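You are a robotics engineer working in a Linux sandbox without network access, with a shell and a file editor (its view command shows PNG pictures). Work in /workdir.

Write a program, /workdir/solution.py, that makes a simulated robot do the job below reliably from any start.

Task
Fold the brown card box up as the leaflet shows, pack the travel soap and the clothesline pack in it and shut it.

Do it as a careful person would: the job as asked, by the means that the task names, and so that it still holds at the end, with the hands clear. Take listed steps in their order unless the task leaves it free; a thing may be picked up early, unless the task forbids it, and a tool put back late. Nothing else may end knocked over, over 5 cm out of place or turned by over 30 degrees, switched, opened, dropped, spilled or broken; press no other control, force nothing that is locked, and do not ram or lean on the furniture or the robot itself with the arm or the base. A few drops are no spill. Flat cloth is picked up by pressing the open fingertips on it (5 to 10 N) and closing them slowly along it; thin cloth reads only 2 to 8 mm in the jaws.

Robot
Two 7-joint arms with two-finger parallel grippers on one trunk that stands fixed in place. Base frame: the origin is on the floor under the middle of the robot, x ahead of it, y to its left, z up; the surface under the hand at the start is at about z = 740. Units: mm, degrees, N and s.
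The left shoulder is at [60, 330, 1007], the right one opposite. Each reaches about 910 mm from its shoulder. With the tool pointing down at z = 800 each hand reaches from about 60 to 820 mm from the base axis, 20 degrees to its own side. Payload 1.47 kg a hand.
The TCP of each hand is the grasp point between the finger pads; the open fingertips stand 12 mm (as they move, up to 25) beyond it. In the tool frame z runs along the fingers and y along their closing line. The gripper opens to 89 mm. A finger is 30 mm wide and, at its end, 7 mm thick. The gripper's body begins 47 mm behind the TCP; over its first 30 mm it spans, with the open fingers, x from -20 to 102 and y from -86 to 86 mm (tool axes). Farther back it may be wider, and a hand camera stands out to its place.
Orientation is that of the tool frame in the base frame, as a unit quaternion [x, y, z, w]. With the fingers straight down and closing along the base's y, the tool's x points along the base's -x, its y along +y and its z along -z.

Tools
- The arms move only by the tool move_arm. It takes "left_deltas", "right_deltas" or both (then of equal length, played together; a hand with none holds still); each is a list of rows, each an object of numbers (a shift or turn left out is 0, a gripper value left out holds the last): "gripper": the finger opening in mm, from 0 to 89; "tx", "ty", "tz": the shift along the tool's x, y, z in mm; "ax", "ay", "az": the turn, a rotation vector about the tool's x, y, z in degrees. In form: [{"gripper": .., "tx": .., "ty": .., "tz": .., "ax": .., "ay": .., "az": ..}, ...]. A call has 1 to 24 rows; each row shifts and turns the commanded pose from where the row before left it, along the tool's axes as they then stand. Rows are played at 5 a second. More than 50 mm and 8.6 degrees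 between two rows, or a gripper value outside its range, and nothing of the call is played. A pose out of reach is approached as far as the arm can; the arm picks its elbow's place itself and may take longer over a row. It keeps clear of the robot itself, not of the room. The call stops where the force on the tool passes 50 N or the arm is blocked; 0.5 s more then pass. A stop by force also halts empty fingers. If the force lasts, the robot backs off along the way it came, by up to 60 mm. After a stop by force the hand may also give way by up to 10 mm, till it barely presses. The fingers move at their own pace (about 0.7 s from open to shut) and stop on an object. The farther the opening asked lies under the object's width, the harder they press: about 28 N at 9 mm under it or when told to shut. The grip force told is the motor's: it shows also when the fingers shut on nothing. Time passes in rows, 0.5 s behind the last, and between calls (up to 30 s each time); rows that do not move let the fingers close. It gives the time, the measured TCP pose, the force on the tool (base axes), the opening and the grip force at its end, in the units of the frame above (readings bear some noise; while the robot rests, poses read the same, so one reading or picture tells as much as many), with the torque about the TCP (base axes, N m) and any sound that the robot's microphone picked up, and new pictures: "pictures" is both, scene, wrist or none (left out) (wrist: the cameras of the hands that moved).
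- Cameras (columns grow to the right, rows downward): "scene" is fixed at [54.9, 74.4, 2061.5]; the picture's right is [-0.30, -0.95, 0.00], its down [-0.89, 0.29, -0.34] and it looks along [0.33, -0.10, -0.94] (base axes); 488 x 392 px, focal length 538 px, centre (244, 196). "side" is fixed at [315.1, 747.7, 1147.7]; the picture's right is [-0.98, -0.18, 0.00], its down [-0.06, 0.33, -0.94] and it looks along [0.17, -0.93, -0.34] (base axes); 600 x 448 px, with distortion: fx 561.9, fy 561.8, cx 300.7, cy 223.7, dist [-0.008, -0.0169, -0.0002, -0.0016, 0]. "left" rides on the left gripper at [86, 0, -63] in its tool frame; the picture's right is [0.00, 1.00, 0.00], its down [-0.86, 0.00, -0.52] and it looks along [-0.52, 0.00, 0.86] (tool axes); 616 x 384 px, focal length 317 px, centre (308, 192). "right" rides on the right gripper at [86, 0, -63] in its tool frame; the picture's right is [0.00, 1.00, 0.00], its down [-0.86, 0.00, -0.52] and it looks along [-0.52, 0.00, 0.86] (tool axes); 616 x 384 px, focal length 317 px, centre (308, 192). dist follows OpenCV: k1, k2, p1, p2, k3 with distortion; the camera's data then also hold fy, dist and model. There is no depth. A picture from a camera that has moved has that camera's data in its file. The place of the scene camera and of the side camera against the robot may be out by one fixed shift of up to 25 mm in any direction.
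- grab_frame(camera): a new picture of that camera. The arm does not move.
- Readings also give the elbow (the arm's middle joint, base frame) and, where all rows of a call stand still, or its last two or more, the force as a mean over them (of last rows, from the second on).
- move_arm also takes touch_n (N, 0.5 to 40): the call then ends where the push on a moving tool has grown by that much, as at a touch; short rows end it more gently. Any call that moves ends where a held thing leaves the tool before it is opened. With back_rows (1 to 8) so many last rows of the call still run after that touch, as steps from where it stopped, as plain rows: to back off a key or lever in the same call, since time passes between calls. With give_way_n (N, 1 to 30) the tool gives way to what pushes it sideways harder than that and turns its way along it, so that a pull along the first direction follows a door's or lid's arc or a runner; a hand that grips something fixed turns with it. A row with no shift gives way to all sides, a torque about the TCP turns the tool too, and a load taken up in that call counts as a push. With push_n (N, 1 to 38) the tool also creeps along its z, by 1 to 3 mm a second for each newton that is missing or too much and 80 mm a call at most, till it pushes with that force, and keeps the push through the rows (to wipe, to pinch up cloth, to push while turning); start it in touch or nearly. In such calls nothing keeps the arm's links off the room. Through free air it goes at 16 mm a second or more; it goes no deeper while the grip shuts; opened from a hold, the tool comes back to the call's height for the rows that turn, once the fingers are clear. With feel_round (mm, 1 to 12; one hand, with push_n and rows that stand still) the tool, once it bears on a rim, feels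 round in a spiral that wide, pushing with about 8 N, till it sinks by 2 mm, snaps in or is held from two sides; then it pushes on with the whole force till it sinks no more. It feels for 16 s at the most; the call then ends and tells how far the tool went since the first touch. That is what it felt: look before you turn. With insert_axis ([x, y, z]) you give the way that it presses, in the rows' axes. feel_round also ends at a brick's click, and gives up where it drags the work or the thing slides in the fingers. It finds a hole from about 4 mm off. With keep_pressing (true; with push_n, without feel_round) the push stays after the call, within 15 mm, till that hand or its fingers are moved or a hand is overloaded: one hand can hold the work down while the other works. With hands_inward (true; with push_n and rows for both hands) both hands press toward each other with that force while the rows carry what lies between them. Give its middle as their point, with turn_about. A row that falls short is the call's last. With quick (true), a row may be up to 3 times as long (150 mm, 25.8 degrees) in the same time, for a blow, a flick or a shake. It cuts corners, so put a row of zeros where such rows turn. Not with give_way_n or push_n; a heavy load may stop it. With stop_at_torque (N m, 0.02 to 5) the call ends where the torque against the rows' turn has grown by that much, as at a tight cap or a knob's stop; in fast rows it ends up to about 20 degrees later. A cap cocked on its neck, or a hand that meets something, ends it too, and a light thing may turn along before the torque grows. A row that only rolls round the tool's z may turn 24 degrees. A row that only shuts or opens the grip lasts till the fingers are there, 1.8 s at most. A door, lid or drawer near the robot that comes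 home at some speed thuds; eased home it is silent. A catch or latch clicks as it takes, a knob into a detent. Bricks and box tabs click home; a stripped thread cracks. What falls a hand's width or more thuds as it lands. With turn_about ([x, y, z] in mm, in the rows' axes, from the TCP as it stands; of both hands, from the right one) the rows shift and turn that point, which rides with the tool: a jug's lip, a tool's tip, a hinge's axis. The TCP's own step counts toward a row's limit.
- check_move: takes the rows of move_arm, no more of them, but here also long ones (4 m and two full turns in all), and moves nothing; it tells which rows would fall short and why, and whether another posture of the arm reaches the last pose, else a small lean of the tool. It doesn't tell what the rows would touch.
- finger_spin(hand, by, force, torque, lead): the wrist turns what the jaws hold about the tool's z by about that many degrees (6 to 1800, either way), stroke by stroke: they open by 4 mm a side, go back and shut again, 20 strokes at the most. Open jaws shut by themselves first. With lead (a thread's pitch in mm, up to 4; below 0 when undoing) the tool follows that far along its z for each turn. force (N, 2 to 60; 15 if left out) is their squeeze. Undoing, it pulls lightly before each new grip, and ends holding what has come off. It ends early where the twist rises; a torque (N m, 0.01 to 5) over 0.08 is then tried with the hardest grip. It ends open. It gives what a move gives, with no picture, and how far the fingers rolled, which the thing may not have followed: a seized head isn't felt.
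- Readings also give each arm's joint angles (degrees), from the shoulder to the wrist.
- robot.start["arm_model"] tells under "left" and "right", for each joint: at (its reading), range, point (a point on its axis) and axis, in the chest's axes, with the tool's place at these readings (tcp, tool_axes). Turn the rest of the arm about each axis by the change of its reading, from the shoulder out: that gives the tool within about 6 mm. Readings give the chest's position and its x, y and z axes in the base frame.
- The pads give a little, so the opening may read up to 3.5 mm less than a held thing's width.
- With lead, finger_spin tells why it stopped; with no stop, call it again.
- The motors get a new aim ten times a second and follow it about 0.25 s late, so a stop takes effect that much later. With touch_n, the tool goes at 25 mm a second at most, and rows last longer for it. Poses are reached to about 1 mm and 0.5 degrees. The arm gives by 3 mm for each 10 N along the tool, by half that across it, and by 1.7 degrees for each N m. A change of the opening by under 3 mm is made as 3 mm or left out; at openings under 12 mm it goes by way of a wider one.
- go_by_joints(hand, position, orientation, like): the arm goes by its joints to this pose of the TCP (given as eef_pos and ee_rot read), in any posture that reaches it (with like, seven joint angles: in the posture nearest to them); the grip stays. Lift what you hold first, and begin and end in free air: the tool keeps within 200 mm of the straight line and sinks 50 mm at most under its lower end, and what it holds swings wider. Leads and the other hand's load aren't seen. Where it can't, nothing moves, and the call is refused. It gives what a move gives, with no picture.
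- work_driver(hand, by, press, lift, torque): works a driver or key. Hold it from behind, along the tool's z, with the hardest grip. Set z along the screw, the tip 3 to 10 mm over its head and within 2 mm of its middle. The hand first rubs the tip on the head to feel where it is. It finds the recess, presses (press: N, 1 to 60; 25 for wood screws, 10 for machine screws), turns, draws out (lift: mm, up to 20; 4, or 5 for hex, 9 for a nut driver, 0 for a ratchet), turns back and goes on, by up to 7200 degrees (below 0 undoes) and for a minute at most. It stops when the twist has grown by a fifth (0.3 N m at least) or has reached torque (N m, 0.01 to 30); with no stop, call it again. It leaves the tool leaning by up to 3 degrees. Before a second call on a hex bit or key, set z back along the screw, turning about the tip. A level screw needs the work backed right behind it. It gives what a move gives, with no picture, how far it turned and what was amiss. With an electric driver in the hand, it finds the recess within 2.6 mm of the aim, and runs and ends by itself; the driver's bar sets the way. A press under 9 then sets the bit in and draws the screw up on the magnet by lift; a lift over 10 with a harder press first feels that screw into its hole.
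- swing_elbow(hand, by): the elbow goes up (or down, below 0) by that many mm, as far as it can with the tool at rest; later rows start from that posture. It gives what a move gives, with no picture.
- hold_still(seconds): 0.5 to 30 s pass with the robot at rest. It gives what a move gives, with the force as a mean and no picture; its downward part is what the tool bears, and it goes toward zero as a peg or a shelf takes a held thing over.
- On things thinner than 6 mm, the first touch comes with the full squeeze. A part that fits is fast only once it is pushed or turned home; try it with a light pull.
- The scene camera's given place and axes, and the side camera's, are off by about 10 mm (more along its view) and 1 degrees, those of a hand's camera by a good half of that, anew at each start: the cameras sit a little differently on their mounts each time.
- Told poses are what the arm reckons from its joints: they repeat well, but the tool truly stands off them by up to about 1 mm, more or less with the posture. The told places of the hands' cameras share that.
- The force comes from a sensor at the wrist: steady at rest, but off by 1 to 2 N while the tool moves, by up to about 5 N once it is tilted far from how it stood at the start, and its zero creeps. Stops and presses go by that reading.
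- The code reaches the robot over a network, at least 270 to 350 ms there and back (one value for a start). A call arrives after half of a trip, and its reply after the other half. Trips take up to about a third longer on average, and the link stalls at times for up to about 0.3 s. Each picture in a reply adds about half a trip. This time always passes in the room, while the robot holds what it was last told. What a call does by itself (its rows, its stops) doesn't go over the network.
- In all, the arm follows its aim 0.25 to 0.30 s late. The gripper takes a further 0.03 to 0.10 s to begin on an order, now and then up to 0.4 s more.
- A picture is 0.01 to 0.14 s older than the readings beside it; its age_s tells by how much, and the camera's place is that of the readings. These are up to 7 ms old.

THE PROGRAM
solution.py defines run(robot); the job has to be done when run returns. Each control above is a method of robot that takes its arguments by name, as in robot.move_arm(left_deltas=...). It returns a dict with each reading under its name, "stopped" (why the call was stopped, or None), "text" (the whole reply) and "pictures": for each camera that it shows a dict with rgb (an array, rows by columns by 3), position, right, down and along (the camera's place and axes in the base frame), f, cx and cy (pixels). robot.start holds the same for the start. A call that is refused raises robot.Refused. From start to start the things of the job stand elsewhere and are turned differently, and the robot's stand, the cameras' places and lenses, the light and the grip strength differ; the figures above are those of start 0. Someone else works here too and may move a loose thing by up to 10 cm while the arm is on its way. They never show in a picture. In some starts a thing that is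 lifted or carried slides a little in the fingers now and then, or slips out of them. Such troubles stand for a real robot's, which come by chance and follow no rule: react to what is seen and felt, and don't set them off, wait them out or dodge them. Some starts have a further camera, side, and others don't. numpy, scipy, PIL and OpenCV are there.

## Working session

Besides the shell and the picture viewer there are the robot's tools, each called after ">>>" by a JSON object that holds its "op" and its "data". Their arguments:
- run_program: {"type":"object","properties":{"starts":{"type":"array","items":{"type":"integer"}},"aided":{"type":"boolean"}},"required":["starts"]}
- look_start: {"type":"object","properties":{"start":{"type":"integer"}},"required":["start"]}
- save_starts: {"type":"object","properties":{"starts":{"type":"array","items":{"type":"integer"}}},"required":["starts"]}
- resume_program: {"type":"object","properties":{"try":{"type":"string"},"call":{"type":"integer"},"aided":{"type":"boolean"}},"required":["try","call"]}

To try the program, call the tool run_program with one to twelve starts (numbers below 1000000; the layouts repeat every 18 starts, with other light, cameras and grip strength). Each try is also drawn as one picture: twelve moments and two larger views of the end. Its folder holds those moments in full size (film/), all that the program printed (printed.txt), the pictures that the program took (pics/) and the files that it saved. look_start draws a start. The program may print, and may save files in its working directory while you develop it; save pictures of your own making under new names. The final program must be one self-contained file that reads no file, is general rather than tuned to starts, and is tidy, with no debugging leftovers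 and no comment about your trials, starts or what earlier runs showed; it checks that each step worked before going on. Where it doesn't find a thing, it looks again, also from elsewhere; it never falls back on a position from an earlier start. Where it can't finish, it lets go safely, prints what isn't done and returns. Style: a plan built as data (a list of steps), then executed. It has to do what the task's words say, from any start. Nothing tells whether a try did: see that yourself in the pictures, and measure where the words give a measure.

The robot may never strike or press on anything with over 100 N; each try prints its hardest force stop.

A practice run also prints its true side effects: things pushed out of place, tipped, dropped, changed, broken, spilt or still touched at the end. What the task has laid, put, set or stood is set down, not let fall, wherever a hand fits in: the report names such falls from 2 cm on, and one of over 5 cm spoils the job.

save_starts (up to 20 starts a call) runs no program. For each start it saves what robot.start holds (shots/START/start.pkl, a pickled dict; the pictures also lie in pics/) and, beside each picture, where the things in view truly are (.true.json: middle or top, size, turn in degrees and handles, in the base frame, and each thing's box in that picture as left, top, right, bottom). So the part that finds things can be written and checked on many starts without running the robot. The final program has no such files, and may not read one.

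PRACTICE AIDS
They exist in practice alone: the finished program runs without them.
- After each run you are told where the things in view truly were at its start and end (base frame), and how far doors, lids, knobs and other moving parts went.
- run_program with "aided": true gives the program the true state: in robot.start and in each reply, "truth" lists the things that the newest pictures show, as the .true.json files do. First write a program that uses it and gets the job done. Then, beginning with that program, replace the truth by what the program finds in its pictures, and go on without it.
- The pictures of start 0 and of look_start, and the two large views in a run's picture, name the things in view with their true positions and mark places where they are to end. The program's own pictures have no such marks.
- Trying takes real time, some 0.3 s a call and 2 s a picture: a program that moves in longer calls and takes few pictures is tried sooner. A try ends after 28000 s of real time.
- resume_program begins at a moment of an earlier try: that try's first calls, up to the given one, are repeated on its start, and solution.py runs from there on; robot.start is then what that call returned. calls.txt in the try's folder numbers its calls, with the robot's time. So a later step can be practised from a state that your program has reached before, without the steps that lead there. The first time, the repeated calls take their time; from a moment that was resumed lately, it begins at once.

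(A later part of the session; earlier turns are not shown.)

>>> {"op": "run_program", "data": {"starts": [22,33,18,26,28,34], "aided": true}}

```text
start 22: the program ran to its end; ended at 428 s after 162 calls; force stops 0; side effects: none; picture: runs/034_start22/film.png
truly, at the start (base frame, mm): brown card box middle [495.0, -295.0, 741.0], turned 165.0 degrees; travel soap middle [365.0, 40.0, 753.0], turned -90.0 degrees; brown card box inside top [495.0, -296.0, 743.0], turned 165.0 degrees; clothesline pack middle [455.0, 40.0, 753.0], turned -90.0 degrees; blue goods tray middle [410.0, 40.0, 746.0], turned -90.0 degrees; brown card box inner wall middle [541.0, -121.0, 741.0], turned to -0.0 degrees (shut 90.0, open 0.0); brown card box right side middle [388.0, -267.0, 741.0], turned to -0.0 degrees (shut 90.0, open 0.0); brown card box right front ear middle [417.0, -158.0, 741.0], turned to -0.0 degrees (shut 90.0, open 0.0); brown card box wall top middle [533.0, -152.0, 741.0], turned to -0.0 degrees (shut 90.0, open 0.0); brown card box right back ear middle [360.0, -376.0, 741.0], turned to 0.0 degrees (shut 90.0, open 0.0); brown card box front wall middle [525.0, -183.0, 741.0], turned to -0.0 degrees (shut 90.0, open 0.0); brown card box back wall middle [466.0, -407.0, 741.0], turned to -0.0 degrees (shut 90.0, open 0.0); brown card box right lid wing middle [341.0, -492.0, 741.0], turned to 0.0 degrees (shut 90.0, open 0.0); brown card box left front ear middle [631.0, -214.0, 741.0], turned to -0.0 degrees (shut 90.0, open 0.0); brown card box lid middle [438.0, -514.0, 741.0], turned to 0.0 degrees (shut 90.0, open 0.0); brown card box left side middle [602.0, -323.0, 741.0], turned to -0.0 degrees (shut 90.0, open 0.0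)
truly, at the end (base frame, mm): brown card box middle [482.0, -283.0, 742.0], turned 178.0 degrees; travel soap middle [365.0, 40.0, 753.0], turned -90.0 degrees; brown card box inside top [482.0, -284.0, 743.0], turned 178.0 degrees; clothesline pack middle [455.0, 40.0, 753.0], turned -90.0 degrees; brown card box left front ear middle [544.0, -202.0, 776.0], turned to 91.7 degrees (shut 90.0, open 0.0); brown card box left back ear middle [538.0, -370.0, 776.0], turned to 85.5 degrees (shut 90.0, open 0.0); brown card box right back ear middle [425.0, -365.0, 772.0], turned to 86.7 degrees (shut 90.0, open 0.0); brown card box right side middle [399.0, -279.0, 771.0], turned to 87.5 degrees (shut 90.0, open 0.0); brown card box left side middle [569.0, -286.0, 770.0], turned to 77.8 degrees (shut 90.0, open 0.0); brown card box front wall middle [486.0, -167.0, 742.0], turned to 0.0 degrees (shut 90.0, open 0.0); brown card box wall top middle [487.0, -134.0, 742.0], turned to -0.0 degrees (shut 90.0, open 0.0); brown card box back wall middle [478.0, -398.0, 741.0], turned to -0.0 degrees (shut 90.0, open 0.0); brown card box inner wall middle [489.0, -103.0, 742.0], turned to 0.0 degrees (shut 90.0, open 0.0); brown card box right front ear middle [397.0, -167.0, 770.0], turned to -13.2 degrees (shut 90.0, open 0.0); brown card box lid middle [473.0, -509.0, 741.0], turned to -0.0 degrees (shut 90.0, open 0.0); box leaflet middle [757.0, -319.0, 873.0], turned -91.0 degrees
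truly, parts that move: brown card box inner wall turns from 90 (shut) to 0 (open) degrees: -0 at the start, -0 to -0 on the way, 0 at the end; brown card box right side turns from 90 (shut) to 0 (open) degrees: -0 at the start, -0 to 146.2 on the way, 87.5 at the end; brown card box right front ear turns from 90 (shut) to 0 (open) degrees: -0 at the start, -27.6 to -0 on the way, -13.2 at the end; brown card box wall top turns from 90 (shut) to 0 (open) degrees: -0 at the start, -0 to -0 on the way, -0 at the end; brown card box right back ear turns from 90 (shut) to 0 (open) degrees: 0 at the start, -27.6 to 149 on the way, 86.7 at the end; brown card box front wall turns from 90 (shut) to 0 (open) degrees: -0 at the start, -0 to -0 on the way, 0 at the end; brown card box back wall turns from 90 (shut) to 0 (open) degrees: -0 at the start, -0 to -0 on the way, -0 at the end; brown card box right lid wing turns from 90 (shut) to 0 (open) degrees: 0 at the start, 0 to 0.1 on the way, 0.1 at the end
fold the left front ear in: the left arm fell short: out of reach
fold the left front ear in: the left arm fell short: out of reach
fold the left front ear in: the left arm fell short: out of reach
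Not done: fold the left front ear in; fold the right front ear in; roll the front wall over the ears; press the inner wall's tabs home; fold the back wall up; hold the lid down with the left hand; fold the lid's right wing; fold the lid's left wing; fold the lid's flap; raise the back wall and the lid; pack the travel soap; pack the clothesline pack; see that the travel soap still lies in the box; shut the lid

start 33: the program ran to its end; ended at 963 s after 417 calls; force stops 0; side effects: none; picture: runs/034_start33/film.png
truly, at the start (base frame, mm): brown card box middle [380.0, -285.0, 741.0], turned -180.0 degrees; travel soap middle [364.0, 26.0, 753.0], turned -84.0 degrees; brown card box inside top [380.0, -287.0, 743.0], turned -180.0 degrees; clothesline pack middle [453.0, 35.0, 753.0], turned -84.0 degrees; brown card box left lid wing middle [480.0, -515.0, 741.0], turned to 0.0 degrees (shut 90.0, open 0.0); brown card box lid middle [381.0, -511.0, 741.0], turned to 0.0 degrees (shut 90.0, open 0.0); brown card box back wall middle [381.0, -401.0, 741.0], turned to -0.0 degrees (shut 90.0, open 0.0); brown card box left back ear middle [491.0, -398.0, 741.0], turned to 0.0 degrees (shut 90.0, open 0.0); blue goods tray middle [409.0, 31.0, 746.0], turned -84.0 degrees; brown card box lid flap middle [381.0, -617.0, 741.0], turned to 0.0 degrees (shut 90.0, open 0.0); brown card box right lid wing middle [281.0, -515.0, 741.0], turned to 0.0 degrees (shut 90.0, open 0.0); brown card box right back ear middle [270.0, -398.0, 741.0], turned to 0.0 degrees (shut 90.0, open 0.0); brown card box left side middle [491.0, -285.0, 741.0], turned to -0.0 degrees (shut 90.0, open 0.0); brown card box inner wall middle [380.0, -105.0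, 741.0], turned to -0.0 degrees (shut 90.0, open 0.0); brown card box wall top middle [380.0, -137.0, 741.0], turned to -0.0 degrees (shut 90.0, open 0.0); brown card box front wall middle [380.0, -169.0, 741.0], turned to -0.0 degrees (shut 90.0, open 0.0)
truly, at the end (base frame, mm): brown card box middle [449.0, -149.0, 741.0], turned 180.0 degrees; travel soap middle [450.0, -190.0, 751.0], turned -180.0 degrees; brown card box inside top [449.0, -151.0, 743.0], turned 180.0 degrees; clothesline pack middle [450.0, -125.0, 751.0], turned 180.0 degrees; brown card box wall top middle [450.0, -65.0, 800.0], turned to 87.7 degrees (shut 90.0, open 0.0); brown card box front wall middle [450.0, -62.0, 771.0], turned to 89.5 degrees (shut 90.0, open 0.0); brown card box lid flap middle [450.0, -74.0, 775.0], turned to 87.6 degrees (shut 90.0, open 0.0); brown card box inner wall middle [450.0, -69.0, 771.0], turned to 91.6 degrees (shut 90.0, open 0.0); blue goods tray middle [409.0, 31.0, 746.0], turned -84.0 degrees; brown card box left front ear middle [502.0, -66.0, 771.0], turned to 89.6 degrees (shut 90.0, open 0.0); brown card box right front ear middle [397.0, -65.0, 771.0], turned to 89.6 degrees (shut 90.0, open 0.0); brown card box lid middle [449.0, -156.0, 799.0], turned to 92.2 degrees (shut 90.0, open 0.0); brown card box left lid wing middle [525.0, -153.0, 777.0], turned to 93.0 degrees (shut 90.0, open 0.0); brown card box right lid wing middle [373.0, -152.0, 777.0], turned to 91.3 degrees (shut 90.0, open 0.0); brown card box left side middle [531.0, -149.0, 771.0], turned to 89.3 degrees (shut 90.0, open 0.0); brown card box right side middle [367.0, -148.0, 771.0], turned to 89.4 degrees (shut 90.0, open 0.0)
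truly, parts that move: brown card box left lid wing turns from 90 (shut) to 0 (open) degrees: 0 at the start, 0 to 158 on the way, 93 at the end; brown card box lid turns from 90 (shut) to 0 (open) degrees: 0 at the start, -2.4 to 92.2 on the way, 92.2 at the end; brown card box back wall turns from 90 (shut) to 0 (open) degrees: -0 at the start, -0.1 to 90.4 on the way, 87.8 at the end; brown card box left back ear turns from 90 (shut) to 0 (open) degrees: 0 at the start, -25.6 to 147 on the way, 89.4 at the end; brown card box lid flap turns from 90 (shut) to 0 (open) degrees: 0 at the start, 0 to 109.4 on the way, 87.6 at the end; brown card box right lid wing turns from 90 (shut) to 0 (open) degrees: 0 at the start, 0 to 155.7 on the way, 91.3 at the end; brown card box right back ear turns from 90 (shut) to 0 (open) degrees: 0 at the start, -24.7 to 146 on the way, 89.5 at the end; brown card box left side turns from 90 (shut) to 0 (open) degrees: -0 at the start, -0 to 145.5 on the way, 89.3 at the end
The box is folded, packed and shut.

start 18: the program ran to its end; ended at 597 s after 267 calls; force stops 1, the hardest at 50 N; side effects: none; picture: runs/034_start18/film.png
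truly, at the start (base frame, mm): brown card box middle [532.0, -72.0, 741.0], turned 149.0 degrees; travel soap middle [462.0, 233.0, 753.0], turned -93.0 degrees; brown card box inside top [531.0, -74.0, 743.0], turned 149.0 degrees; clothesline pack middle [552.0, 228.0, 753.0], turned -93.0 degrees; brown card box back wall middle [472.0, -171.0, 741.0], turned to -0.0 degrees (shut 90.0, open 0.0); brown card box right back ear middle [379.0, -111.0, 741.0], turned to 0.0 degrees (shut 90.0, open 0.0); brown card box lid middle [414.0, -266.0, 741.0], turned to 0.0 degrees (shut 90.0, open 0.0); brown card box right lid wing middle [327.0, -217.0, 741.0], turned to 0.0 degrees (shut 90.0, open 0.0); brown card box right side middle [437.0, -15.0, 741.0], turned to -0.0 degrees (shut 90.0, open 0.0); brown card box left back ear middle [568.0, -226.0, 741.0], turned to 0.0 degrees (shut 90.0, open 0.0); brown card box left lid wing middle [498.0, -321.0, 741.0], turned to 0.0 degrees (shut 90.0, open 0.0); brown card box left side middle [626.0, -130.0, 741.0], turned to -0.0 degrees (shut 90.0, open 0.0); brown card box lid flap middle [359.0, -356.0, 741.0], turned to 0.0 degrees (shut 90.0, open 0.0); brown card box front wall middle [592.0, 27.0, 741.0], turned to -0.0 degrees (shut 90.0, open 0.0); brown card box right front ear middle [495.0, 81.0, 741.0], turned to -0.0 degrees (shut 90.0, open 0.0); brown card box wall top middle [608.0, 54.0, 741.0], turned to -0.0 degrees (shut 90.0, open 0.0)
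truly, at the end (base frame, mm): brown card box middle [503.0, -149.0, 742.0], turned 179.0 degrees; travel soap middle [462.0, 233.0, 753.0], turned -93.0 degrees; brown card box inside top [503.0, -150.0, 743.0], turned 179.0 degrees; clothesline pack middle [552.0, 228.0, 753.0], turned -93.0 degrees; brown card box wall top middle [504.0, -65.0, 800.0], turned to 80.4 degrees (shut 90.0, open 0.0); brown card box left back ear middle [553.0, -235.0, 771.0], turned to 85.2 degrees (shut 90.0, open 0.0); brown card box right back ear middle [449.0, -233.0, 771.0], turned to 86.5 degrees (shut 90.0, open 0.0); brown card box left side middle [584.0, -150.0, 771.0], turned to 89.4 degrees (shut 90.0, open 0.0); brown card box right side middle [421.0, -147.0, 771.0], turned to 89.5 degrees (shut 90.0, open 0.0); brown card box front wall middle [504.0, -62.0, 771.0], turned to 89.6 degrees (shut 90.0, open 0.0); brown card box inner wall middle [504.0, -69.0, 772.0], turned to 98.8 degrees (shut 90.0, open 0.0); brown card box right front ear middle [452.0, -64.0, 771.0], turned to 89.6 degrees (shut 90.0, open 0.0); brown card box left front ear middle [557.0, -66.0, 771.0], turned to 89.6 degrees (shut 90.0, open 0.0); brown card box back wall middle [500.0, -265.0, 741.0], turned to -0.0 degrees (shut 90.0, open 0.0); blue goods tray middle [507.0, 231.0, 746.0], turned -93.0 degrees; brown card box lid middle [498.0, -375.0, 741.0], turned to 0.0 degrees (shut 90.0, open 0.0)
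truly, parts that move: brown card box back wall turns from 90 (shut) to 0 (open) degrees: -0 at the start, -0 to 0.2 on the way, -0 at the end; brown card box right back ear turns from 90 (shut) to 0 (open) degrees: 0 at the start, -26.7 to 148.3 on the way, 86.5 at the end; brown card box lid turns from 90 (shut) to 0 (open) degrees: 0 at the start, 0 to 0 on the way, 0 at the end; brown card box right lid wing turns from 90 (shut) to 0 (open) degrees: 0 at the start, 0 to 0.1 on the way, 0.1 at the end; brown card box right side turns from 90 (shut) to 0 (open) degrees: -0 at the start, -0 to 145.9 on the way, 89.5 at the end; brown card box left back ear turns from 90 (shut) to 0 (open) degrees: 0 at the start, -25.6 to 147.6 on the way, 85.2 at the end; brown card box left lid wing turns from 90 (shut) to 0 (open) degrees: 0 at the start, 0 to 0.1 on the way, 0.1 at the end; brown card box left side turns from 90 (shut) to 0 (open) degrees: -0 at the start, -0 to 145.5 on the way, 89.4 at the end
roll the front wall over the ears: the left arm fell short: stopped in row 1 (right hand): the force on the tool passed its limit at 50 N (the readings are from after the stop); the commanded pose is now the measured one
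roll the front wall over the ears: a panel could not be lifted off the table
roll the front wall over the ears: a panel could not be lifted off the table
Not done: roll the front wall over the ears; press the inner wall's tabs home; fold the back wall up; hold the lid down with the left hand; fold the lid's right wing; fold the lid's left wing; fold the lid's flap; raise the back wall and the lid; pack the travel soap; pack the clothesline pack; see that the travel soap still lies in the box; shut the lid

start 26: the program ran to its end; ended at 985 s after 420 calls; force stops 0; side effects: none; picture: runs/034_start26/film.png
truly, at the start (base frame, mm): brown card box middle [512.0, -176.0, 741.0], turned 144.0 degrees; travel soap middle [515.0, 140.0, 753.0], turned -90.0 degrees; brown card box inside top [511.0, -177.0, 743.0], turned 144.0 degrees; clothesline pack middle [605.0, 140.0, 753.0], turned -90.0 degrees; brown card box right back ear middle [356.0, -201.0, 741.0], turned to 0.0 degrees (shut 90.0, open 0.0); brown card box back wall middle [443.0, -269.0, 741.0], turned to -0.0 degrees (shut 90.0, open 0.0); brown card box right lid wing middle [296.0, -302.0, 741.0], turned to 0.0 degrees (shut 90.0, open 0.0); brown card box lid middle [378.0, -358.0, 741.0], turned to -0.0 degrees (shut 90.0, open 0.0); brown card box right side middle [423.0, -110.0, 741.0], turned to -0.0 degrees (shut 90.0, open 0.0); brown card box right front ear middle [490.0, -20.0, 741.0], turned to -0.0 degrees (shut 90.0, open 0.0); brown card box left back ear middle [534.0, -332.0, 741.0], turned to 0.0 degrees (shut 90.0, open 0.0); blue goods tray middle [560.0, 140.0, 746.0], turned -90.0 degrees; brown card box left lid wing middle [456.0, -420.0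, 741.0], turned to 0.0 degrees (shut 90.0, open 0.0); brown card box left side middle [601.0, -241.0, 741.0], turned to -0.0 degrees (shut 90.0, open 0.0); brown card box lid flap middle [315.0, -443.0, 741.0], turned to -0.0 degrees (shut 90.0, open 0.0); brown card box front wall middle [580.0, -82.0, 741.0], turned to -0.0 degrees (shut 90.0, open 0.0)
truly, at the end (base frame, mm): brown card box middle [533.0, -24.0, 741.0], turned 180.0 degrees; travel soap middle [535.0, -65.0, 751.0], turned -180.0 degrees; brown card box inside top [533.0, -25.0, 743.0], turned 180.0 degrees; clothesline pack middle [535.0, 2.0, 751.0], turned -180.0 degrees; brown card box wall top middle [533.0, 60.0, 800.0], turned to 89.5 degrees (shut 90.0, open 0.0); brown card box front wall middle [533.0, 63.0, 771.0], turned to 89.5 degrees (shut 90.0, open 0.0); brown card box lid flap middle [533.0, 52.0, 776.0], turned to 88.0 degrees (shut 90.0, open 0.0); brown card box inner wall middle [533.0, 56.0, 771.0], turned to 89.8 degrees (shut 90.0, open 0.0); blue goods tray middle [560.0, 140.0, 746.0], turned -90.0 degrees; brown card box left front ear middle [586.0, 60.0, 771.0], turned to 89.6 degrees (shut 90.0, open 0.0); brown card box right front ear middle [481.0, 60.0, 771.0], turned to 89.6 degrees (shut 90.0, open 0.0); brown card box lid middle [533.0, -31.0, 800.0], turned to 91.7 degrees (shut 90.0, open 0.0); brown card box left lid wing middle [608.0, -27.0, 778.0], turned to 93.4 degrees (shut 90.0, open 0.0); brown card box right lid wing middle [457.0, -27.0, 778.0], turned to 92.9 degrees (shut 90.0, open 0.0); brown card box left side middle [615.0, -24.0, 771.0], turned to 89.2 degrees (shut 90.0, open 0.0); brown card box right side middle [451.0, -23.0, 771.0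], turned to 89.6 degrees (shut 90.0, open 0.0)
truly, parts that move: brown card box right back ear turns from 90 (shut) to 0 (open) degrees: 0 at the start, -27.3 to 146.4 on the way, 89.5 at the end; brown card box back wall turns from 90 (shut) to 0 (open) degrees: -0 at the start, -0.4 to 90.4 on the way, 87.8 at the end; brown card box right lid wing turns from 90 (shut) to 0 (open) degrees: 0 at the start, 0 to 157.7 on the way, 92.9 at the end; brown card box lid turns from 90 (shut) to 0 (open) degrees: -0 at the start, -2.4 to 91.7 on the way, 91.7 at the end; brown card box right side turns from 90 (shut) to 0 (open) degrees: -0 at the start, -0 to 146.1 on the way, 89.6 at the end; brown card box right front ear turns from 90 (shut) to 0 (open) degrees: -0 at the start, -27.3 to 147.8 on the way, 89.6 at the end; brown card box left back ear turns from 90 (shut) to 0 (open) degrees: 0 at the start, -24.5 to 148.6 on the way, 89.4 at the end; brown card box left lid wing turns from 90 (shut) to 0 (open) degrees: 0 at the start, 0 to 158.8 on the way, 93.4 at the end
pack the clothesline pack: the clothesline pack is not between the fingers
The box is folded, packed and shut.

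start 28: the program ran to its end; ended at 133 s after 48 calls; force stops 2, the hardest at 64 N; side effects: none; picture: runs/034_start28/film.png
truly, at the start (base frame, mm): brown card box middle [384.0, -176.0, 741.0], turned 159.0 degrees; travel soap middle [365.0, 140.0, 753.0], turned -90.0 degrees; brown card box inside top [384.0, -178.0, 743.0], turned 159.0 degrees; clothesline pack middle [455.0, 140.0, 753.0], turned -90.0 degrees; blue goods tray middle [410.0, 140.0, 746.0], turned -90.0 degrees; box leaflet middle [723.0, -192.0, 873.0], turned -97.0 degrees; brown card box left back ear middle [447.0, -321.0, 741.0], turned to 0.0 degrees (shut 90.0, open 0.0); brown card box inner wall middle [449.0, -8.0, 741.0], turned to -0.0 degrees (shut 90.0, open 0.0); brown card box right front ear middle [322.0, -31.0, 741.0], turned to -0.0 degrees (shut 90.0, open 0.0); brown card box left side middle [488.0, -216.0, 741.0], turned to -0.0 degrees (shut 90.0, open 0.0); brown card box wall top middle [438.0, -38.0, 741.0], turned to -0.0 degrees (shut 90.0, open 0.0); brown card box front wall middle [426.0, -68.0, 741.0], turned to -0.0 degrees (shut 90.0, open 0.0); brown card box left lid wing middle [395.0, -427.0, 741.0], turned to 0.0 degrees (shut 90.0, open 0.0); brown card box back wall middle [343.0, -284.0, 741.0], turned to -0.0 degrees (shut 90.0, open 0.0); brown card box left front ear middle [528.0, -111.0, 741.0], turned to -0.0 degrees (shut 90.0, open 0.0); brown card box right side middle [281.0, -137.0, 741.0], turned to -0.0 degrees (shut 90.0, open 0.0)
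truly, at the end (base frame, mm): brown card box middle [397.0, -178.0, 742.0], turned 163.0 degrees; travel soap middle [365.0, 140.0, 753.0], turned -90.0 degrees; brown card box inside top [396.0, -180.0, 743.0], turned 163.0 degrees; clothesline pack middle [455.0, 140.0, 753.0], turned -90.0 degrees; brown card box inner wall middle [449.0, -6.0, 741.0], turned to 0.1 degrees (shut 90.0, open 0.0); brown card box wall top middle [440.0, -36.0, 742.0], turned to -0.1 degrees (shut 90.0, open 0.0); brown card box back wall middle [363.0, -289.0, 742.0], turned to -0.0 degrees (shut 90.0, open 0.0); brown card box lid middle [331.0, -394.0, 741.0], turned to 0.0 degrees (shut 90.0, open 0.0); brown card box front wall middle [430.0, -67.0, 742.0], turned to 0.0 degrees (shut 90.0, open 0.0); brown card box left lid wing middle [426.0, -427.0, 742.0], turned to 0.1 degrees (shut 90.0, open 0.0); brown card box right lid wing middle [235.0, -369.0, 742.0], turned to 0.1 degrees (shut 90.0, open 0.0); brown card box left back ear middle [470.0, -318.0, 742.0], turned to 0.0 degrees (shut 90.0, open 0.0); brown card box left front ear middle [535.0, -102.0, 742.0], turned to 0.0 degrees (shut 90.0, open 0.0); brown card box right front ear middle [324.0, -38.0, 742.0], turned to 0.0 degrees (shut 90.0, open 0.0); brown card box right back ear middle [258.0, -254.0, 742.0], turned to 0.0 degrees (shut 90.0, open 0.0); blue goods tray middle [410.0, 140.0, 746.0], turned -90.0 degrees
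truly, parts that move: brown card box left back ear turns from 90 (shut) to 0 (open) degrees: 0 at the start, 0 to 0 on the way, 0 at the end; brown card box inner wall turns from 90 (shut) to 0 (open) degrees: -0 at the start, -0 to 0.1 on the way, 0.1 at the end; brown card box right front ear turns from 90 (shut) to 0 (open) degrees: -0 at the start, -0 to -0 on the way, 0 at the end; brown card box left side turns from 90 (shut) to 0 (open) degrees: -0 at the start, -0 to -0 on the way, 0 at the end; brown card box wall top turns from 90 (shut) to 0 (open) degrees: -0 at the start, -0.1 to -0 on the way, -0.1 at the end; brown card box front wall turns from 90 (shut) to 0 (open) degrees: -0 at the start, -0 to -0 on the way, 0 at the end; brown card box left lid wing turns from 90 (shut) to 0 (open) degrees: 0 at the start, 0 to 0.1 on the way, 0.1 at the end; brown card box back wall turns from 90 (shut) to 0 (open) degrees: -0 at the start, -0 to -0 on the way, -0 at the end
slide the card into reach of both hands: the arms fell short: stopped in row 7 (right hand): the force on the tool passed its limit at 53 N (the readings are from after the stop); the commanded pose is now the measured one
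slide the card into reach of both hands: the right arm fell short: out of reach
slide the card into reach of both hands: the arms fell short: stopped in row 10 (right hand): the force on the tool passed its limit at 64 N (the readings are from after the stop); the commanded pose is now the measured one
Not done: slide the card into reach of both hands; measure the cameras' mounts on the card; hold the floor down with the left hand; fold the right side up; fold the left side up; fold the left back ear in; fold the right back ear in; hold the floor down with the right hand; fold the left front ear in; fold the right front ear in; roll the front wall over the ears; press the inner wall's tabs home; fold the back wall up; hold the lid down with the left hand; fold the lid's right wing; fold the lid's left wing; fold the lid's flap; raise the back wall and the lid; pack the travel soap; pack the clothesline pack; see that the travel soap still lies in the box; shut the lid

start 34: the program ran to its end; ended at 988 s after 410 calls; force stops 0; side effects: none; picture: runs/034_start34/film.png
truly, at the start (base frame, mm): brown card box middle [521.0, -115.0, 741.0], turned 157.0 degrees; travel soap middle [462.0, 190.0, 753.0], turned -91.0 degrees; brown card box inside top [520.0, -117.0, 743.0], turned 157.0 degrees; clothesline pack middle [552.0, 189.0, 753.0], turned -91.0 degrees; brown card box right back ear middle [375.0, -174.0, 741.0], turned to 0.0 degrees (shut 90.0, open 0.0); brown card box right side middle [419.0, -71.0, 741.0], turned to -0.0 degrees (shut 90.0, open 0.0); blue goods tray middle [507.0, 189.0, 746.0], turned -91.0 degrees; brown card box right lid wing middle [338.0, -286.0, 741.0], turned to 0.0 degrees (shut 90.0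, open 0.0); brown card box back wall middle [475.0, -221.0, 741.0], turned to -0.0 degrees (shut 90.0, open 0.0); brown card box right front ear middle [464.0, 32.0, 741.0], turned to -0.0 degrees (shut 90.0, open 0.0); brown card box lid middle [431.0, -323.0, 741.0], turned to 0.0 degrees (shut 90.0, open 0.0); brown card box left back ear middle [577.0, -262.0, 741.0], turned to 0.0 degrees (shut 90.0, open 0.0)
truly, at the end (base frame, mm): brown card box middle [480.0, -22.0, 741.0], turned 180.0 degrees; travel soap middle [483.0, -63.0, 751.0], turned 180.0 degrees; brown card box inside top [480.0, -23.0, 743.0], turned 180.0 degrees; clothesline pack middle [483.0, 3.0, 751.0], turned 179.0 degrees; brown card box wall top middle [481.0, 62.0, 800.0], turned to 89.6 degrees (shut 90.0, open 0.0); brown card box front wall middle [481.0, 65.0, 771.0], turned to 89.5 degrees (shut 90.0, open 0.0); brown card box lid flap middle [481.0, 54.0, 776.0], turned to 87.9 degrees (shut 90.0, open 0.0); brown card box inner wall middle [481.0, 58.0, 771.0], turned to 89.7 degrees (shut 90.0, open 0.0); blue goods tray middle [507.0, 189.0, 746.0], turned -91.0 degrees; brown card box left front ear middle [533.0, 61.0, 771.0], turned to 89.6 degrees (shut 90.0, open 0.0); brown card box right front ear middle [429.0, 62.0, 771.0], turned to 89.6 degrees (shut 90.0, open 0.0); brown card box lid middle [480.0, -29.0, 800.0], turned to 91.9 degrees (shut 90.0, open 0.0); brown card box left lid wing middle [556.0, -26.0, 777.0], turned to 93.0 degrees (shut 90.0, open 0.0); brown card box right lid wing middle [404.0, -25.0, 777.0], turned to 92.7 degrees (shut 90.0, open 0.0); brown card box left side middle [562.0, -22.0, 771.0], turned to 89.2 degrees (shut 90.0, open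 0.0); brown card box right side middle [398.0, -21.0, 771.0], turned to 89.2 degrees (shut 90.0, open 0.0)
truly, parts that move: brown card box right back ear turns from 90 (shut) to 0 (open) degrees: 0 at the start, -24.7 to 147.8 on the way, 89.5 at the end; brown card box right side turns from 90 (shut) to 0 (open) degrees: -0 at the start, -0 to 145.2 on the way, 89.2 at the end; brown card box right lid wing turns from 90 (shut) to 0 (open) degrees: 0 at the start, 0 to 156.9 on the way, 92.7 at the end; brown card box back wall turns from 90 (shut) to 0 (open) degrees: -0 at the start, -0.4 to 90.4 on the way, 87.8 at the end; brown card box right front ear turns from 90 (shut) to 0 (open) degrees: -0 at the start, -24.8 to 146.1 on the way, 89.6 at the end; brown card box lid turns from 90 (shut) to 0 (open) degrees: 0 at the start, -2.4 to 91.9 on the way, 91.9 at the end; brown card box left back ear turns from 90 (shut) to 0 (open) degrees: 0 at the start, -27.8 to 147.2 on the way, 89.5 at the end; brown card box lid flap turns from 90 (shut) to 0 (open) degrees: 0 at the start, 0 to 112.1 on the way, 87.9 at the end
The box is folded, packed and shut.
```

```bash
cd /workdir; grep -v "stops so far" runs/034_start28/trace.txt | cut -c1-260 | sed -n 8,60p
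```

```text
   goods (80, 50, 17) [365.5 140.   89.8]
   goods (90, 45, 17) [456.6 140.2  89.9]
# ## slide the card into reach of both hands | call 6 t 9 |  box 384,-176,159
7 move  l [  -0.7 -175.2  238.9] d[0.7 0.2 1.1] F[ 0.4 -0.3 -0.6] w88.7 q4=105 q7=107 r [ -0.3 170.6 239.1] d[ 0.3 -0.6  0.9] F[-0.2  0.  -0.4] w88.7 q4=151 q7=128  box 384,-176,159
8 grab ['camera']  box 384,-176,159
9 grab ['camera']  box 384,-176,159
#    fit[5] 384,-177,158.9 d[-0.5  0.8 -0.1] q=0.31 0.1s
10 move  l [   0.7 -174.3   90.1] d[-0.7 -0.7 -0.1] F[-0.1  0.1 -0.1] w0.0 q4=115 q7=104  box 384,-176,159
11 move ['touch_n'] l [   0.7 -174.    13.1] d[-0.7 -1.   0.9] F[ 0.3 -0.1 -0.3] w0.0 q4=117 q7=100  box 384,-176,159
12 move  r [  0.8 170.3  90.2] d[-0.8 -0.3 -0.2] F[-0.3 -0.4 -0.3] w0.0 q4=165 q7=127  box 384,-176,159
13 move ['touch_n'] r [  1.2 171.4  13.4] d[-1.2 -1.4  0.6] F[0.2 0.3 0.2] w0.0 q4=170 q7=126  box 384,-176,159
14 move  l [  -0.6 -174.2    3. ] d[22.5  1.5 17. ] F[-0.2 -0.1 -0.1] w0.0 q4=117 q7=100 r [ -2.3 170.    3. ] d[-100.2  -20.9   17. ] F[0.6 0.1 0.9] w0.0 q4=169 q7=123  box 386,-177,159
#    >> 14 stopped in row 7 (right hand): the force on the tool passed its limit at 53 N (the readings are from after the stop); the commanded pose is now the measured one
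# slide the card into reach of both hands: the arms fell short: stopped in row 7 (right hand): the force on the tool passed its limit at 53 N (the readings are from after the stop); the commanded pose is now the measured one
15 move  l [446.9 -14.1 148.9] d[ 0.7 -0.6  1.1] F[-0.3  0.6  0.1] w0.0 q4=112 q7=107  box 386,-177,159
16 move  r [ 324.5 -336.   148.6] d[ 0.4 -0.4  1.4] F[-0.2 -0.2  0. ] w0.0 q4=159 q7=125  box 386,-177,159
17 move  l [381.7  38.9 379.4] d[-51.7  41.1   0.6] F[-0.2  0.4  0.3] w88.7 q4=101 q7=-26 r [ 328.2 -313.6  379.8] d[ 1.8 23.6  0.2] F[-0.4 -0.1  0.1] w88.7 q4=122 q7=13  box 386,-177,159
18 move  l [330.6  79.9 379.8] d[-0.6  0.1  0.2] F[-0.5  0.6 -0.1] w88.7 q4=112 q7=-125 r [ 331.1 -290.3  379.8] d[-1.1  0.3  0.2] F[ 0.  -0.4  0.1] w88.7 q4=117 q7=-100  box 386,-177,159
19 grab ['camera']  box 386,-177,159
20 grab ['camera']  box 386,-177,159
21 move  l [590.4  79.4 328.8] d[-0.4  0.6  1.2] F[-0.4  0.5 -0.3] w88.7 q4=68 q7=14 r [ 589.9 -290.8  331.1] d[ 0.1  0.8 -1.1] F[-0.5 -0.6  0.3] w88.7 q4=83 q7=34  box 386,-177,159
22 grab ['camera']  box 386,-177,159
23 grab ['camera']  box 386,-177,159
   goods (80, 50, 17) [366.  139.9  90.2]
   goods (90, 45, 17) [456.4 139.3  89.2]
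24 move  l [   0.8 -174.6  240.2] d[-0.8 -0.4 -0.2] F[ 0.5 -0.1 -0.3] w88.7 q4=104 q7=101 r [-65.4 132.6 263.9] d[ 65.4  37.4 -23.9] F[-0.1  0.5 -0.2] w88.7 q4=129 q7=-118  box 386,-177,159
25 move  l [   0.8 -174.5  240.3] d[-0.8 -0.5 -0.3] F[ 0.2 -0.7 -0.4] w88.7 q4=104 q7=101 r [ -1.3 171.9 237.7] d[ 1.3 -1.9  2.3] F[-0.1  0.3  0.1] w88.7 q4=141 q7=-176  box 386,-177,159
26 grab ['camera']  box 386,-177,159
27 grab ['camera']  box 386,-177,159
#    fit[11] 386,-177,159.2 d[-0.2  0.1  0.2] q=0.30 0.1s
28 move  l [  -0.3 -175.5   89.4] d[0.3 0.5 0.6] F[ 0.5 -0.7 -0.6] w0.0 q4=114 q7=93  box 386,-177,159
29 move ['touch_n'] l [   0.4 -174.8   13.1] d[-0.4 -0.2  0.9] F[0.1 0.5 0.5] w0.0 q4=116 q7=88  box 386,-177,159
30 move  r [  0.1 170.6 181.8] d[ -0.1  -0.6 -91.8] F[-0.2  0.2  0.1] w0.0 q4=145 q7=-175  box 386,-177,159
#    >> 30 right hand out of reach, approached as far as the arm can: row 2 (row 2: joint 2, 7 at its end (1 is at the shoulder); short by 30.0 mm and 0.0 degrees)
# slide the card into reach of both hands: the right arm fell short: out of reach
31 move  l [448.  -13.7 150.7] d[-0.2  0.  -0.7] F[ 0.1 -0.1  0.3] w0.0 q4=110 q7=97  box 386,-177,159
32 move  l [382.6  61.5 379.2] d[-52.6  58.5   0.8] F[ 0.3 -0.6 -0.2] w88.7 q4=103 q7=-18 r [ 328.9 -250.2  379.4] d[1.1 0.2 0.6] F[-0.1 -0.3  0.2] w88.7 q4=118 q7=-104  box 386,-177,159
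33 move  l [330.7 119.8 379.3] d[-0.7  0.2  0.7] F[ 0.2 -0.2  0. ] w88.7 q4=113 q7=-105 r [ 328.9 -250.1  379.5] d[1.1 0.1 0.5] F[0.2 0.1 0.2] w88.7 q4=118 q7=-104  box 386,-177,159
34 grab ['camera']  box 386,-177,159
35 grab ['camera']  box 386,-177,159
36 move  l [590.2 119.2 330.3] d[-0.2  0.8 -0.3] F[-0.1 -0.1  0.5] w88.7 q4=73 q7=36 r [ 590.1 -250.   330.4] d[-0.1  0.  -0.4] F[ 0.1 -0.7  0.7] w88.7 q4=84 q7=30  box 386,-177,159
37 grab ['camera']  box 386,-177,159
38 grab ['camera']  box 386,-177,159
   goods (80, 50, 17) [365.  139.3  90.3]
   goods (90, 45, 17) [455.9 139.   90.1]
39 move  l [  -0.2 -175.8  239.4] d[0.2 0.8 0.6] F[0.4 0.1 0.4] w88.7 q4=104 q7=124 r [ -0.4 170.4 238. ] d[ 0.4 -0.4  2. ] F[-0.2  0.5  0.1] w88.7 q4=150 q7=136  box 386,-177,159
40 grab ['camera']  box 386,-177,159
41 grab ['camera']  box 386,-177,159
#    fit[17] 385,-178,159.3 d[0.3 0.9 0.3] q=0.29 0.1s
42 move  l [  -0.  -174.2   89.6] d[ 0.  -0.8  0.4] F[ 0.1 -0.2  0.3] w0.0 q4=113 q7=134  box 386,-177,159
43 move ['touch_n'] l [  -0.4 -175.4   13.9] d[0.4 0.4 0.1] F[ 0.1  0.3 -0.1] w0.0 q4=114 q7=141  box 386,-177,159
44 move  r [  0.4 170.8  90.6] d[-0.4 -0.8 -0.6] F[-0.1  0.7  0.3] w0.0 q4=164 q7=136  box 386,-177,159
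45 move ['touch_n'] r [  0.3 171.5  14. ] d[-0.3 -1.5 -0. ] F[ 0.1 -0.3 -0.2] w0.0 q4=168 q7=136  box 386,-177,159
```

```bash
cd /workdir && grep -v "stops so far" runs/034_start22/trace.txt | cut -c1-230 | awk '/fold the left front ear in \|/{p=1} p' | head -24;  grep fit runs/034_start22/log.txt | cut -c1-100
```

```text
# ## fold the left front ear in | call 127 t 322 | R=88 L=87 rb=87 lb=86 rf=-13 lf=-12 box 483,-282,178
128 move  l [-134.  -119.    91.1] d[-0.  -2.3 -1.1] F[-0.2  0.5 -0.1] w0.0 q4=36 q7=123 R=88 L=87 rb=87 lb=86 rf=-13 lf=-12 box 483,-282,178
129 move ['touch_n'] l [-133.3 -119.6   19.4] d[-0.7 -1.7  0.6] F[-0.2 -0.1  0. ] w0.0 q4=43 q7=121 R=88 L=87 rb=87 lb=86 rf=-13 lf=-12 box 483,-282,178
130 move  l [-33.1 -77.9   9.4] d[-16.8  19.5   0.6] F[ 0.  -0.7  0.1] w0.0 q4=72 q7=126 R=88 L=90 rb=87 lb=86 rf=-13 lf=115 box 483,-282,178
131 move  l [-49.1 -57.4   9.2] d[-0.8 -1.   0.8] F[ 0.3 -0.3 -0.2] w0.0 q4=60 q7=128 R=88 L=81 rb=87 lb=86 rf=-13 lf=146 box 483,-282,178
132 hold ['seconds'] R=88 L=80 rb=87 lb=86 rf=-13 lf=146 box 483,-282,178
133 move  l [ -51.9 -118.2    9. ] d[-0.8 -1.3  1. ] F[-0.2 -0.1  0. ] w0.0 q4=78 q7=122 R=88 L=80 rb=87 lb=86 rf=-13 lf=86 box 483,-282,178
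134 move  l [ -51.9 -118.6   80. ] d[0.  0.4 0. ] F[-0.4 -0.3  0. ] w0.0 q4=76 q7=124 R=88 L=80 rb=87 lb=86 rf=-13 lf=86 box 483,-282,178
135 move  l [-52.2 -86.1  80.1] d[ 0.2  0.8 -0.1] F[-0.1  0.1  0.2] w0.0 q4=41 q7=134 R=88 L=80 rb=87 lb=86 rf=-13 lf=86 box 483,-282,178
136 move  l [-52.4 -85.7  80.6] d[ 0.4  0.4 -0.6] F[-0.5  0.1  0.2] w0.0 q4=41 q7=134 R=88 L=82 rb=87 lb=86 rf=-13 lf=85 box 483,-282,178
137 move  l [-51.6 -85.6 154.6] d[-0.7 -0.2 41.9] F[-0.3 -0.1  0.1] w0.0 q4=22 q7=135 R=88 L=82 rb=87 lb=86 rf=-13 lf=85 box 483,-282,178
#    >> 137 left hand out of reach, approached as far as the arm can: row 3 (row 3: the arm is stretched; short by 5.0 mm and 0.0 degrees)
# fold the left front ear in: the left arm fell short: out of reach
138 move  l [ 536.4 -196.1  138.3] d[ 1.  -1.3 11.7] F[0.2 0.3 0. ] w0.0 q4=23 q7=135 R=88 L=82 rb=87 lb=86 rf=-13 lf=85 box 483,-282,178
#    >> 138 left hand out of reach, approached as far as the arm can: row 2 (row 2: the arm is stretched; short by 5.0 mm and 0.0 degrees)
139 move  l [-134.8 -121.7   90.9] d[ 0.8  0.4 -0.9] F[ 0.2 -0.2 -0.4] w0.0 q4=38 q7=124 R=88 L=82 rb=87 lb=86 rf=-13 lf=85 box 483,-282,178
140 move ['touch_n'] l [-134.9 -121.1   19.9] d[ 0.9 -0.2  0.1] F[-0.4 -0.1  0.4] w0.0 q4=43 q7=122 R=88 L=82 rb=87 lb=86 rf=-13 lf=85 box 483,-282,178
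141 move  l [-34.1 -82.2   9.7] d[-18.7  25.    0.3] F[-0.1 -0.1  0.2] w0.0 q4=73 q7=128 R=88 L=82 rb=87 lb=86 rf=-13 lf=110 box 483,-282,178
142 move  l [-54.2 -58.2  10.1] d[ 1.5  1.  -0.1] F[ 0.2 -0.3  0.9] w0.0 q4=58 q7=129 R=88 L=79 rb=87 lb=86 rf=-13 lf=150 box 483,-282,178
143 hold ['seconds'] R=88 L=79 rb=87 lb=86 rf=-13 lf=150 box 483,-282,178
144 move  l [ -53.9 -119.6   11.1] d[ 1.2  0.1 -1.1] F[-0.5  0.2  0.6] w0.0 q4=78 q7=123 R=88 L=79 rb=87 lb=86 rf=-13 lf=89 box 483,-282,178
145 move  l [ -53.9 -120.4   79.4] d[0.  0.8 0.6] F[-0.6 -0.1  0.3] w0.0 q4=76 q7=125 R=88 L=79 rb=87 lb=86 rf=-13 lf=89 box 483,-282,178
146 move  l [-52.3 -87.   79.6] d[0.3 1.7 0.4] F[-0.4  0.2  0.9] w0.0 q4=40 q7=134 R=88 L=79 rb=87 lb=86 rf=-13 lf=89 box 483,-282,178
147 move  l [-52.  -86.   79.7] d[-0.   0.7  0.3] F[-0.6  0.1  0.4] w0.0 q4=40 q7=134 R=88 L=86 rb=87 lb=86 rf=-13 lf=89 box 483,-282,178
   fit[5] 495,-294,165.3 d[ 0.4 -1.   0.3] q=0.33 0.1s
   fit[7] 487,-282,175.4 d[-0.  -0.5  0.4] q=0.33 0.1s
   fit[9] 481,-280,177.8 d[ 1.2 -1.2 -0.2] q=0.34 0.1s
   fit[11] 481,-279,177.8 d[ 1.  -1.5 -0.2] q=0.33 0.1s
   fit[16] 480,-279,178.0 d[ 2.3 -1.5  0. ] q=0.31 0.1s
   fit[17] 483,-281,177.8 d[ 0.4 -0.7 -0.2] q=0.32 0.1s
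   fit[18] 483,-281,178.1 d[-0.2 -0.6  0.1] q=0.36 R=86.9/87 0.4s
   fit[19] 483,-281,177.8 d[ 0.4 -0.6 -0.2] q=0.39 L=87.7/87 0.4s
   fit[20] 483,-281,178.0 d[ 0.  -0.8  0. ] q=0.42 lb=86.3/86 L=87.8/87 0.6s
   fit[21] 484,-281,178.1 d[-0.6 -1.3  0.1] q=0.43 rb=86.3/87 R=87.1/88 0.7s
   fit[22] 483,-280,178.1 d[-0.2 -1.7  0.1] q=0.36 0.1s
   fit[23] 483,-281,178.0 d[ 0.2 -1.   0. ] q=0.35 0.1s
```

```bash
cd /workdir && grep -v "stops so far" runs/034_start18/trace.txt | cut -c1-230 | awk '/roll the front wall over the ears \|/{p=1} p' | head -48
```

```text
# ## roll the front wall over the ears | call 153 t 398 | R=86 L=88 rb=86 lb=85 rf=86 lf=86 box 496,-149,179
154 move ['push_n', 'keep_pressing', 'insert_axis'] r [-1.3 39.3  3.5] d[ 0.2 -0.1 -0. ] F[ 1.3  2.9 30.3] w0.0 q4=135 q7=75 R=86 L=88 rb=86 lb=85 rf=86 lf=86 box 496,-149,179
155 move  l [   0.1 -224.   100.1] d[-0.1 -0.  -0.1] F[ 0.   0.  -0.3] w0.0 q4=117 q7=16 R=86 L=88 rb=86 lb=85 rf=86 lf=86 box 496,-149,179
156 move ['touch_n'] l [   0.2 -223.8   25.2] d[-0.2 -0.2 -0.2] F[-0.1 -0.  -0.2] w0.0 q4=119 q7=10 R=86 L=88 rb=86 lb=85 rf=86 lf=86 box 496,-149,179
157 move  l [  -0.2 -219.7    8.7] d[ 0.2 -0.3 -0.7] F[ 0.  -0.2 -0.1] w0.0 q4=116 q7=13 R=86 L=88 rb=86 lb=85 rf=86 lf=86 box 496,-149,179
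158 move  l [   1.2 -218.9    0. ] d[ 0.3 -0.1 -3.3] F[ 3.8 -1.1  7.9] w0.0 q4=117 q7=13 R=86 L=88 rb=86 lb=85 rf=86 lf=86 box 496,-149,179
159 move  l [   1.2 -218.9   -0.1] d[ 1.9 -0.5 -2.9] F[-1.   0.1  4.5] w0.0 q4=117 q7=13 R=86 L=88 rb=86 lb=85 rf=86 lf=86 box 496,-149,179
160 move  l [   1.1 -207.4   -0.2] d[ 1.5  2.1 -2.4] F[ 1.7 -4.7  7.4] w0.0 q4=116 q7=14 R=86 L=88 rb=86 lb=85 rf=86 lf=86 box 496,-149,179
161 move  l [   1.1 -207.    -0.1] d[ 1.4  4.5 -0.5] F[ 0.6 -7.1  4.1] w0.0 q4=115 q7=15 R=86 L=88 rb=86 lb=85 rf=86 lf=86 box 496,-149,179
162 move  l [   1.  -206.5    6.1] d[1.  5.9 1.8] F[-1.4 -7.   0.1] w0.0 q4=115 q7=16 R=86 L=88 rb=86 lb=85 rf=86 lf=86 T=2 I=2 box 496,-149,179
163 move  l [   0.9 -204.8   14.9] d[0.5 6.4 1.5] F[ 0.3 -8.7  0.7] w0.0 q4=115 q7=16 R=86 L=88 rb=86 lb=85 rf=86 lf=86 F=2 T=5 I=5 box 496,-149,179
164 move  l [   0.8 -201.8   25.1] d[1.2 7.  1.3] F[ 0.6 -9.   1.7] w0.0 q4=114 q7=17 R=86 L=88 rb=86 lb=85 rf=86 lf=86 F=2 T=10 I=10 box 496,-149,179
165 move  l [   0.9 -194.    38.4] d[ 2.   6.2 -0.2] F[-0.5 -8.1  2.8] w0.0 q4=113 q7=18 R=86 L=88 rb=86 lb=85 rf=86 lf=86 F=2 T=19 I=17 box 496,-149,179
166 move  l [   0.9 -177.6   52.6] d[ 2.6  3.6 -2. ] F[-1.1 -5.3  3.8] w0.0 q4=111 q7=20 R=86 L=88 rb=86 lb=85 rf=86 lf=86 T=40 I=20 box 496,-149,179
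167 move  l [  -0.5 -223.9    4.7] d[ 0.5 -0.1 -0.7] F[ 0.1  0.3 -0.2] w0.0 q4=119 q7=9 R=86 L=87 rb=86 lb=85 rf=86 lf=86 T=15 I=4 box 496,-149,179
168 move  l [  -0.3 -102.6   95.9] d[ 0.3 51.5 -3.5] F[ 0.3 -1.4  1. ] w0.0 q4=99 q7=25 R=86 L=87 rb=86 lb=85 rf=86 lf=86 F=60 T=40 I=14 box 496,-149,179
169 move  l [ -0.3 -50.9  93.8] d[ 0.3 -0.2 -1.4] F[-0.2 -1.   0.9] w0.0 q4=89 q7=29 R=85 L=87 rb=86 lb=85 rf=92 lf=91 F=90 T=35 I=12 box 496,-149,179
170 move  l [ -0.4 -80.1 118.3] d[ 0.4 -0.3 -2.8] F[-0.3 -0.1  1.5] w43.5 q4=94 q7=27 R=85 L=87 rb=86 lb=85 rf=90 lf=90 F=89 T=37 I=13 box 496,-149,179
171 move  l [ -0.2 -76.1 105.6] d[ 0.8 -1.2 -3.1] F[-0.3  0.5  3.3] w49.6 q4=94 q7=27 R=85 L=87 rb=86 lb=85 rf=93 lf=91 F=90 T=47 I=17 box 496,-149,179
172 move  l [ -0.1 -74.3  89.8] d[ 0.8  0.1 -3.3] F[-0.2 -0.1  2.8] w56.8 q4=94 q7=26 R=86 L=87 rb=86 lb=85 rf=94 lf=93 F=90 T=65 I=18 box 496,-149,179
173 move  l [ -0.3 -68.8  75.6] d[ 1.  -1.2 -4. ] F[-0.5  0.2  3.6] w54.4 q4=94 q7=26 R=88 L=88 rb=86 lb=85 rf=96 lf=94 F=90 T=80 I=21 box 496,-149,179
174 move  l [ -0.1 -67.3  63.2] d[ 0.8 -1.3 -4.1] F[0.1 0.6 4. ] w46.2 q4=94 q7=26 R=90 L=90 rb=86 lb=85 rf=94 lf=93 F=90 T=96 I=23 box 496,-149,179
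175 move  l [ -0.7 -68.3  52.7] d[ 1.3 -1.8 -4.6] F[-0.4  0.8  4.1] w42.2 q4=94 q7=26 R=90 L=90 rb=86 lb=85 rf=93 lf=93 F=90 T=98 I=37 box 496,-149,179
176 move  l [ -0.3 -70.2  46.8] d[ 0.9 -1.5 -4.5] F[ 0.  -0.4  4.7] w36.7 q4=95 q7=26 R=90 L=90 rb=86 lb=85 rf=92 lf=92 F=90 T=98 I=44 box 496,-149,179
177 move  l [ -1.  -73.8  44.7] d[ 1.   0.8 -3.9] F[ 1.5 -3.5  6.1] w28.9 q4=95 q7=26 R=90 L=90 rb=86 lb=85 rf=91 lf=91 F=90 T=98 I=55 box 496,-149,179
178 move  l [  0.5 -76.5  43. ] d[-0.5  0.5 -1. ] F[-1.   0.8  0. ] w25.5 q4=96 q7=25 R=90 L=90 rb=86 lb=85 rf=90 lf=90 F=89 T=97 I=62 box 496,-149,179
#    >> 178 stopped in row 1 (left hand): the held thing left the tool; the commanded pose is now the measured one
179 move  l [  0.5 -76.5  43. ] d[-0.5  0.5 -1. ] F[ 1.4 -1.8  1.9] w25.5 q4=96 q7=25 R=90 L=90 rb=86 lb=85 rf=90 lf=90 F=89 T=97 I=62 box 496,-149,179
180 move  l [  0.2 -78.2  43.2] d[-0.2 -0.8  0.9] F[ 1.1  2.6 -2.1] w22.1 q4=96 q7=24 R=90 L=90 rb=86 lb=85 rf=90 lf=90 F=89 T=90 I=73 box 496,-149,179
181 move  l [  0.4 -81.2  45. ] d[-0.4 -0.3  2. ] F[-0.5  3.9 -5.7] w16.0 q4=96 q7=24 R=90 L=90 rb=86 lb=85 rf=90 lf=90 F=89 T=75 I=96 box 496,-149,179
182 move  l [ -2.2 -84.1  48.2] d[2.2 0.6 0.7] F[-0.7 -0.  -0.2] w9.5 q4=96 q7=25 R=90 L=90 rb=86 lb=85 rf=90 lf=90 F=90 T=74 I=106 box 497,-149,179
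#    >> 182 stopped in row 1 (right hand): the force on the tool passed its limit at 50 N (the readings are from after the stop); the commanded pose is now the measured one
# roll the front wall over the ears: the left arm fell short: stopped in row 1 (right hand): the force on the tool passed its limit at 50 N (the readings are from after the stop); the commanded pose is now the measured one
183 move  l [497.4 -65.5  20.8] d[3.2 0.3 3. ] F[ 0.  -0.1  0. ] w19.0 q4=97 q7=25 R=90 L=90 rb=86 lb=85 rf=90 lf=90 F=90 T=80 I=100 box 497,-148,179
184 move  l [498.9 -66.1 147.8] d[1.8 0.9 2.2] F[ 0.2 -0.1 -0.3] w19.0 q4=90 q7=30 R=90 L=90 rb=86 lb=85 rf=90 lf=90 F=90 T=80 I=99 box 497,-148,179
185 move  l [ -0.1 -83.6 199.9] d[-0.3  0.4  0.1] F[ 0.1  0.3 -0.1] w19.0 q4=88 q7=31 R=90 L=90 rb=86 lb=85 rf=90 lf=90 F=90 T=80 I=99 box 497,-148,179
186 move  l [  0.6 -60.6 200.1] d[-0.6 -0.6 -0.1] F[0.  0.  0.3] w88.4 q4=83 q7=116 R=90 L=90 rb=86 lb=85 rf=90 lf=90 F=90 T=80 I=99 box 497,-148,179
#    >> 186 heard: click, click
187 grab ['camera'] R=90 L=90 rb=86 lb=85 rf=90 lf=90 F=90 T=80 I=99 box 497,-148,179
#    fit[26] 496,-146,178.9 d[ 1.2 -2.1 -0.1] q=0.28 F=-2.2/90 T=0.0/80 I=0.0/99 0.8s
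188 move ['push_n', 'keep_pressing', 'insert_axis'] r [-1.7 38.7  3.5] d[0.4 0.6 0.1] F[ 1.9 -0.6 31. ] w0.0 q4=136 q7=74 R=90 L=90 rb=86 lb=85 rf=90 lf=90 F=90 T=80 I=99 box 497,-148,179
189 move ['push_n', 'keep_pressing', 'insert_axis'] r [-1.7 38.7  3.5] d[ 0. -0. -0.] F[ 1.8  2.9 31. ] w0.0 q4=136 q7=74 R=90 L=90 rb=86 lb=85 rf=90 lf=90 F=90 T=80 I=99 box 497,-148,179
190 move  l [  -0.2 -224.1  101. ] d[ 0.2  0.1 -1. ] F[-0.   0.4 -0.3] w0.0 q4=117 q7=17 R=90 L=90 rb=86 lb=85 rf=90 lf=90 F=90 T=80 I=99 box 497,-148,179
191 move ['touch_n'] l [   0.3 -224.9   25.1] d[-0.3  0.9 -0.1] F[ 0.  -0.3  0.2] w0.0 q4=120 q7=11 R=90 L=90 rb=86 lb=85 rf=90 lf=90 F=90 T=80 I=99 box 497,-148,179
192 move  l [  -1.1 -221.1    8.4] d[ 1.1  1.1 -0.4] F[-0.3 -0.9  0.6] w0.0 q4=118 q7=14 R=90 L=90 rb=86 lb=85 rf=90 lf=90 F=90 T=80 I=99 box 497,-148,179
193 move  l [   1.6 -218.6   -0.2] d[ 0.8  1.1 -2.8] F[ 2.7 -1.1  5.2] w0.0 q4=118 q7=14 R=90 L=90 rb=86 lb=85 rf=90 lf=90 F=90 T=80 I=99 box 497,-148,179
194 move  l [   2.  -207.6   -0. ] d[ 2.1  3.1 -3.4] F[ 1.  -2.9  6.1] w0.0 q4=116 q7=15 R=90 L=90 rb=86 lb=85 rf=90 lf=90 F=90 T=80 I=99 box 497,-148,179
195 move  l [   3.3 -201.7   -0. ] d[ 0.5  0.7 -1.6] F[-0.1 -0.8  2. ] w0.0 q4=116 q7=16 R=90 L=90 rb=86 lb=85 rf=90 lf=90 F=90 T=80 I=99 box 497,-148,179
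```

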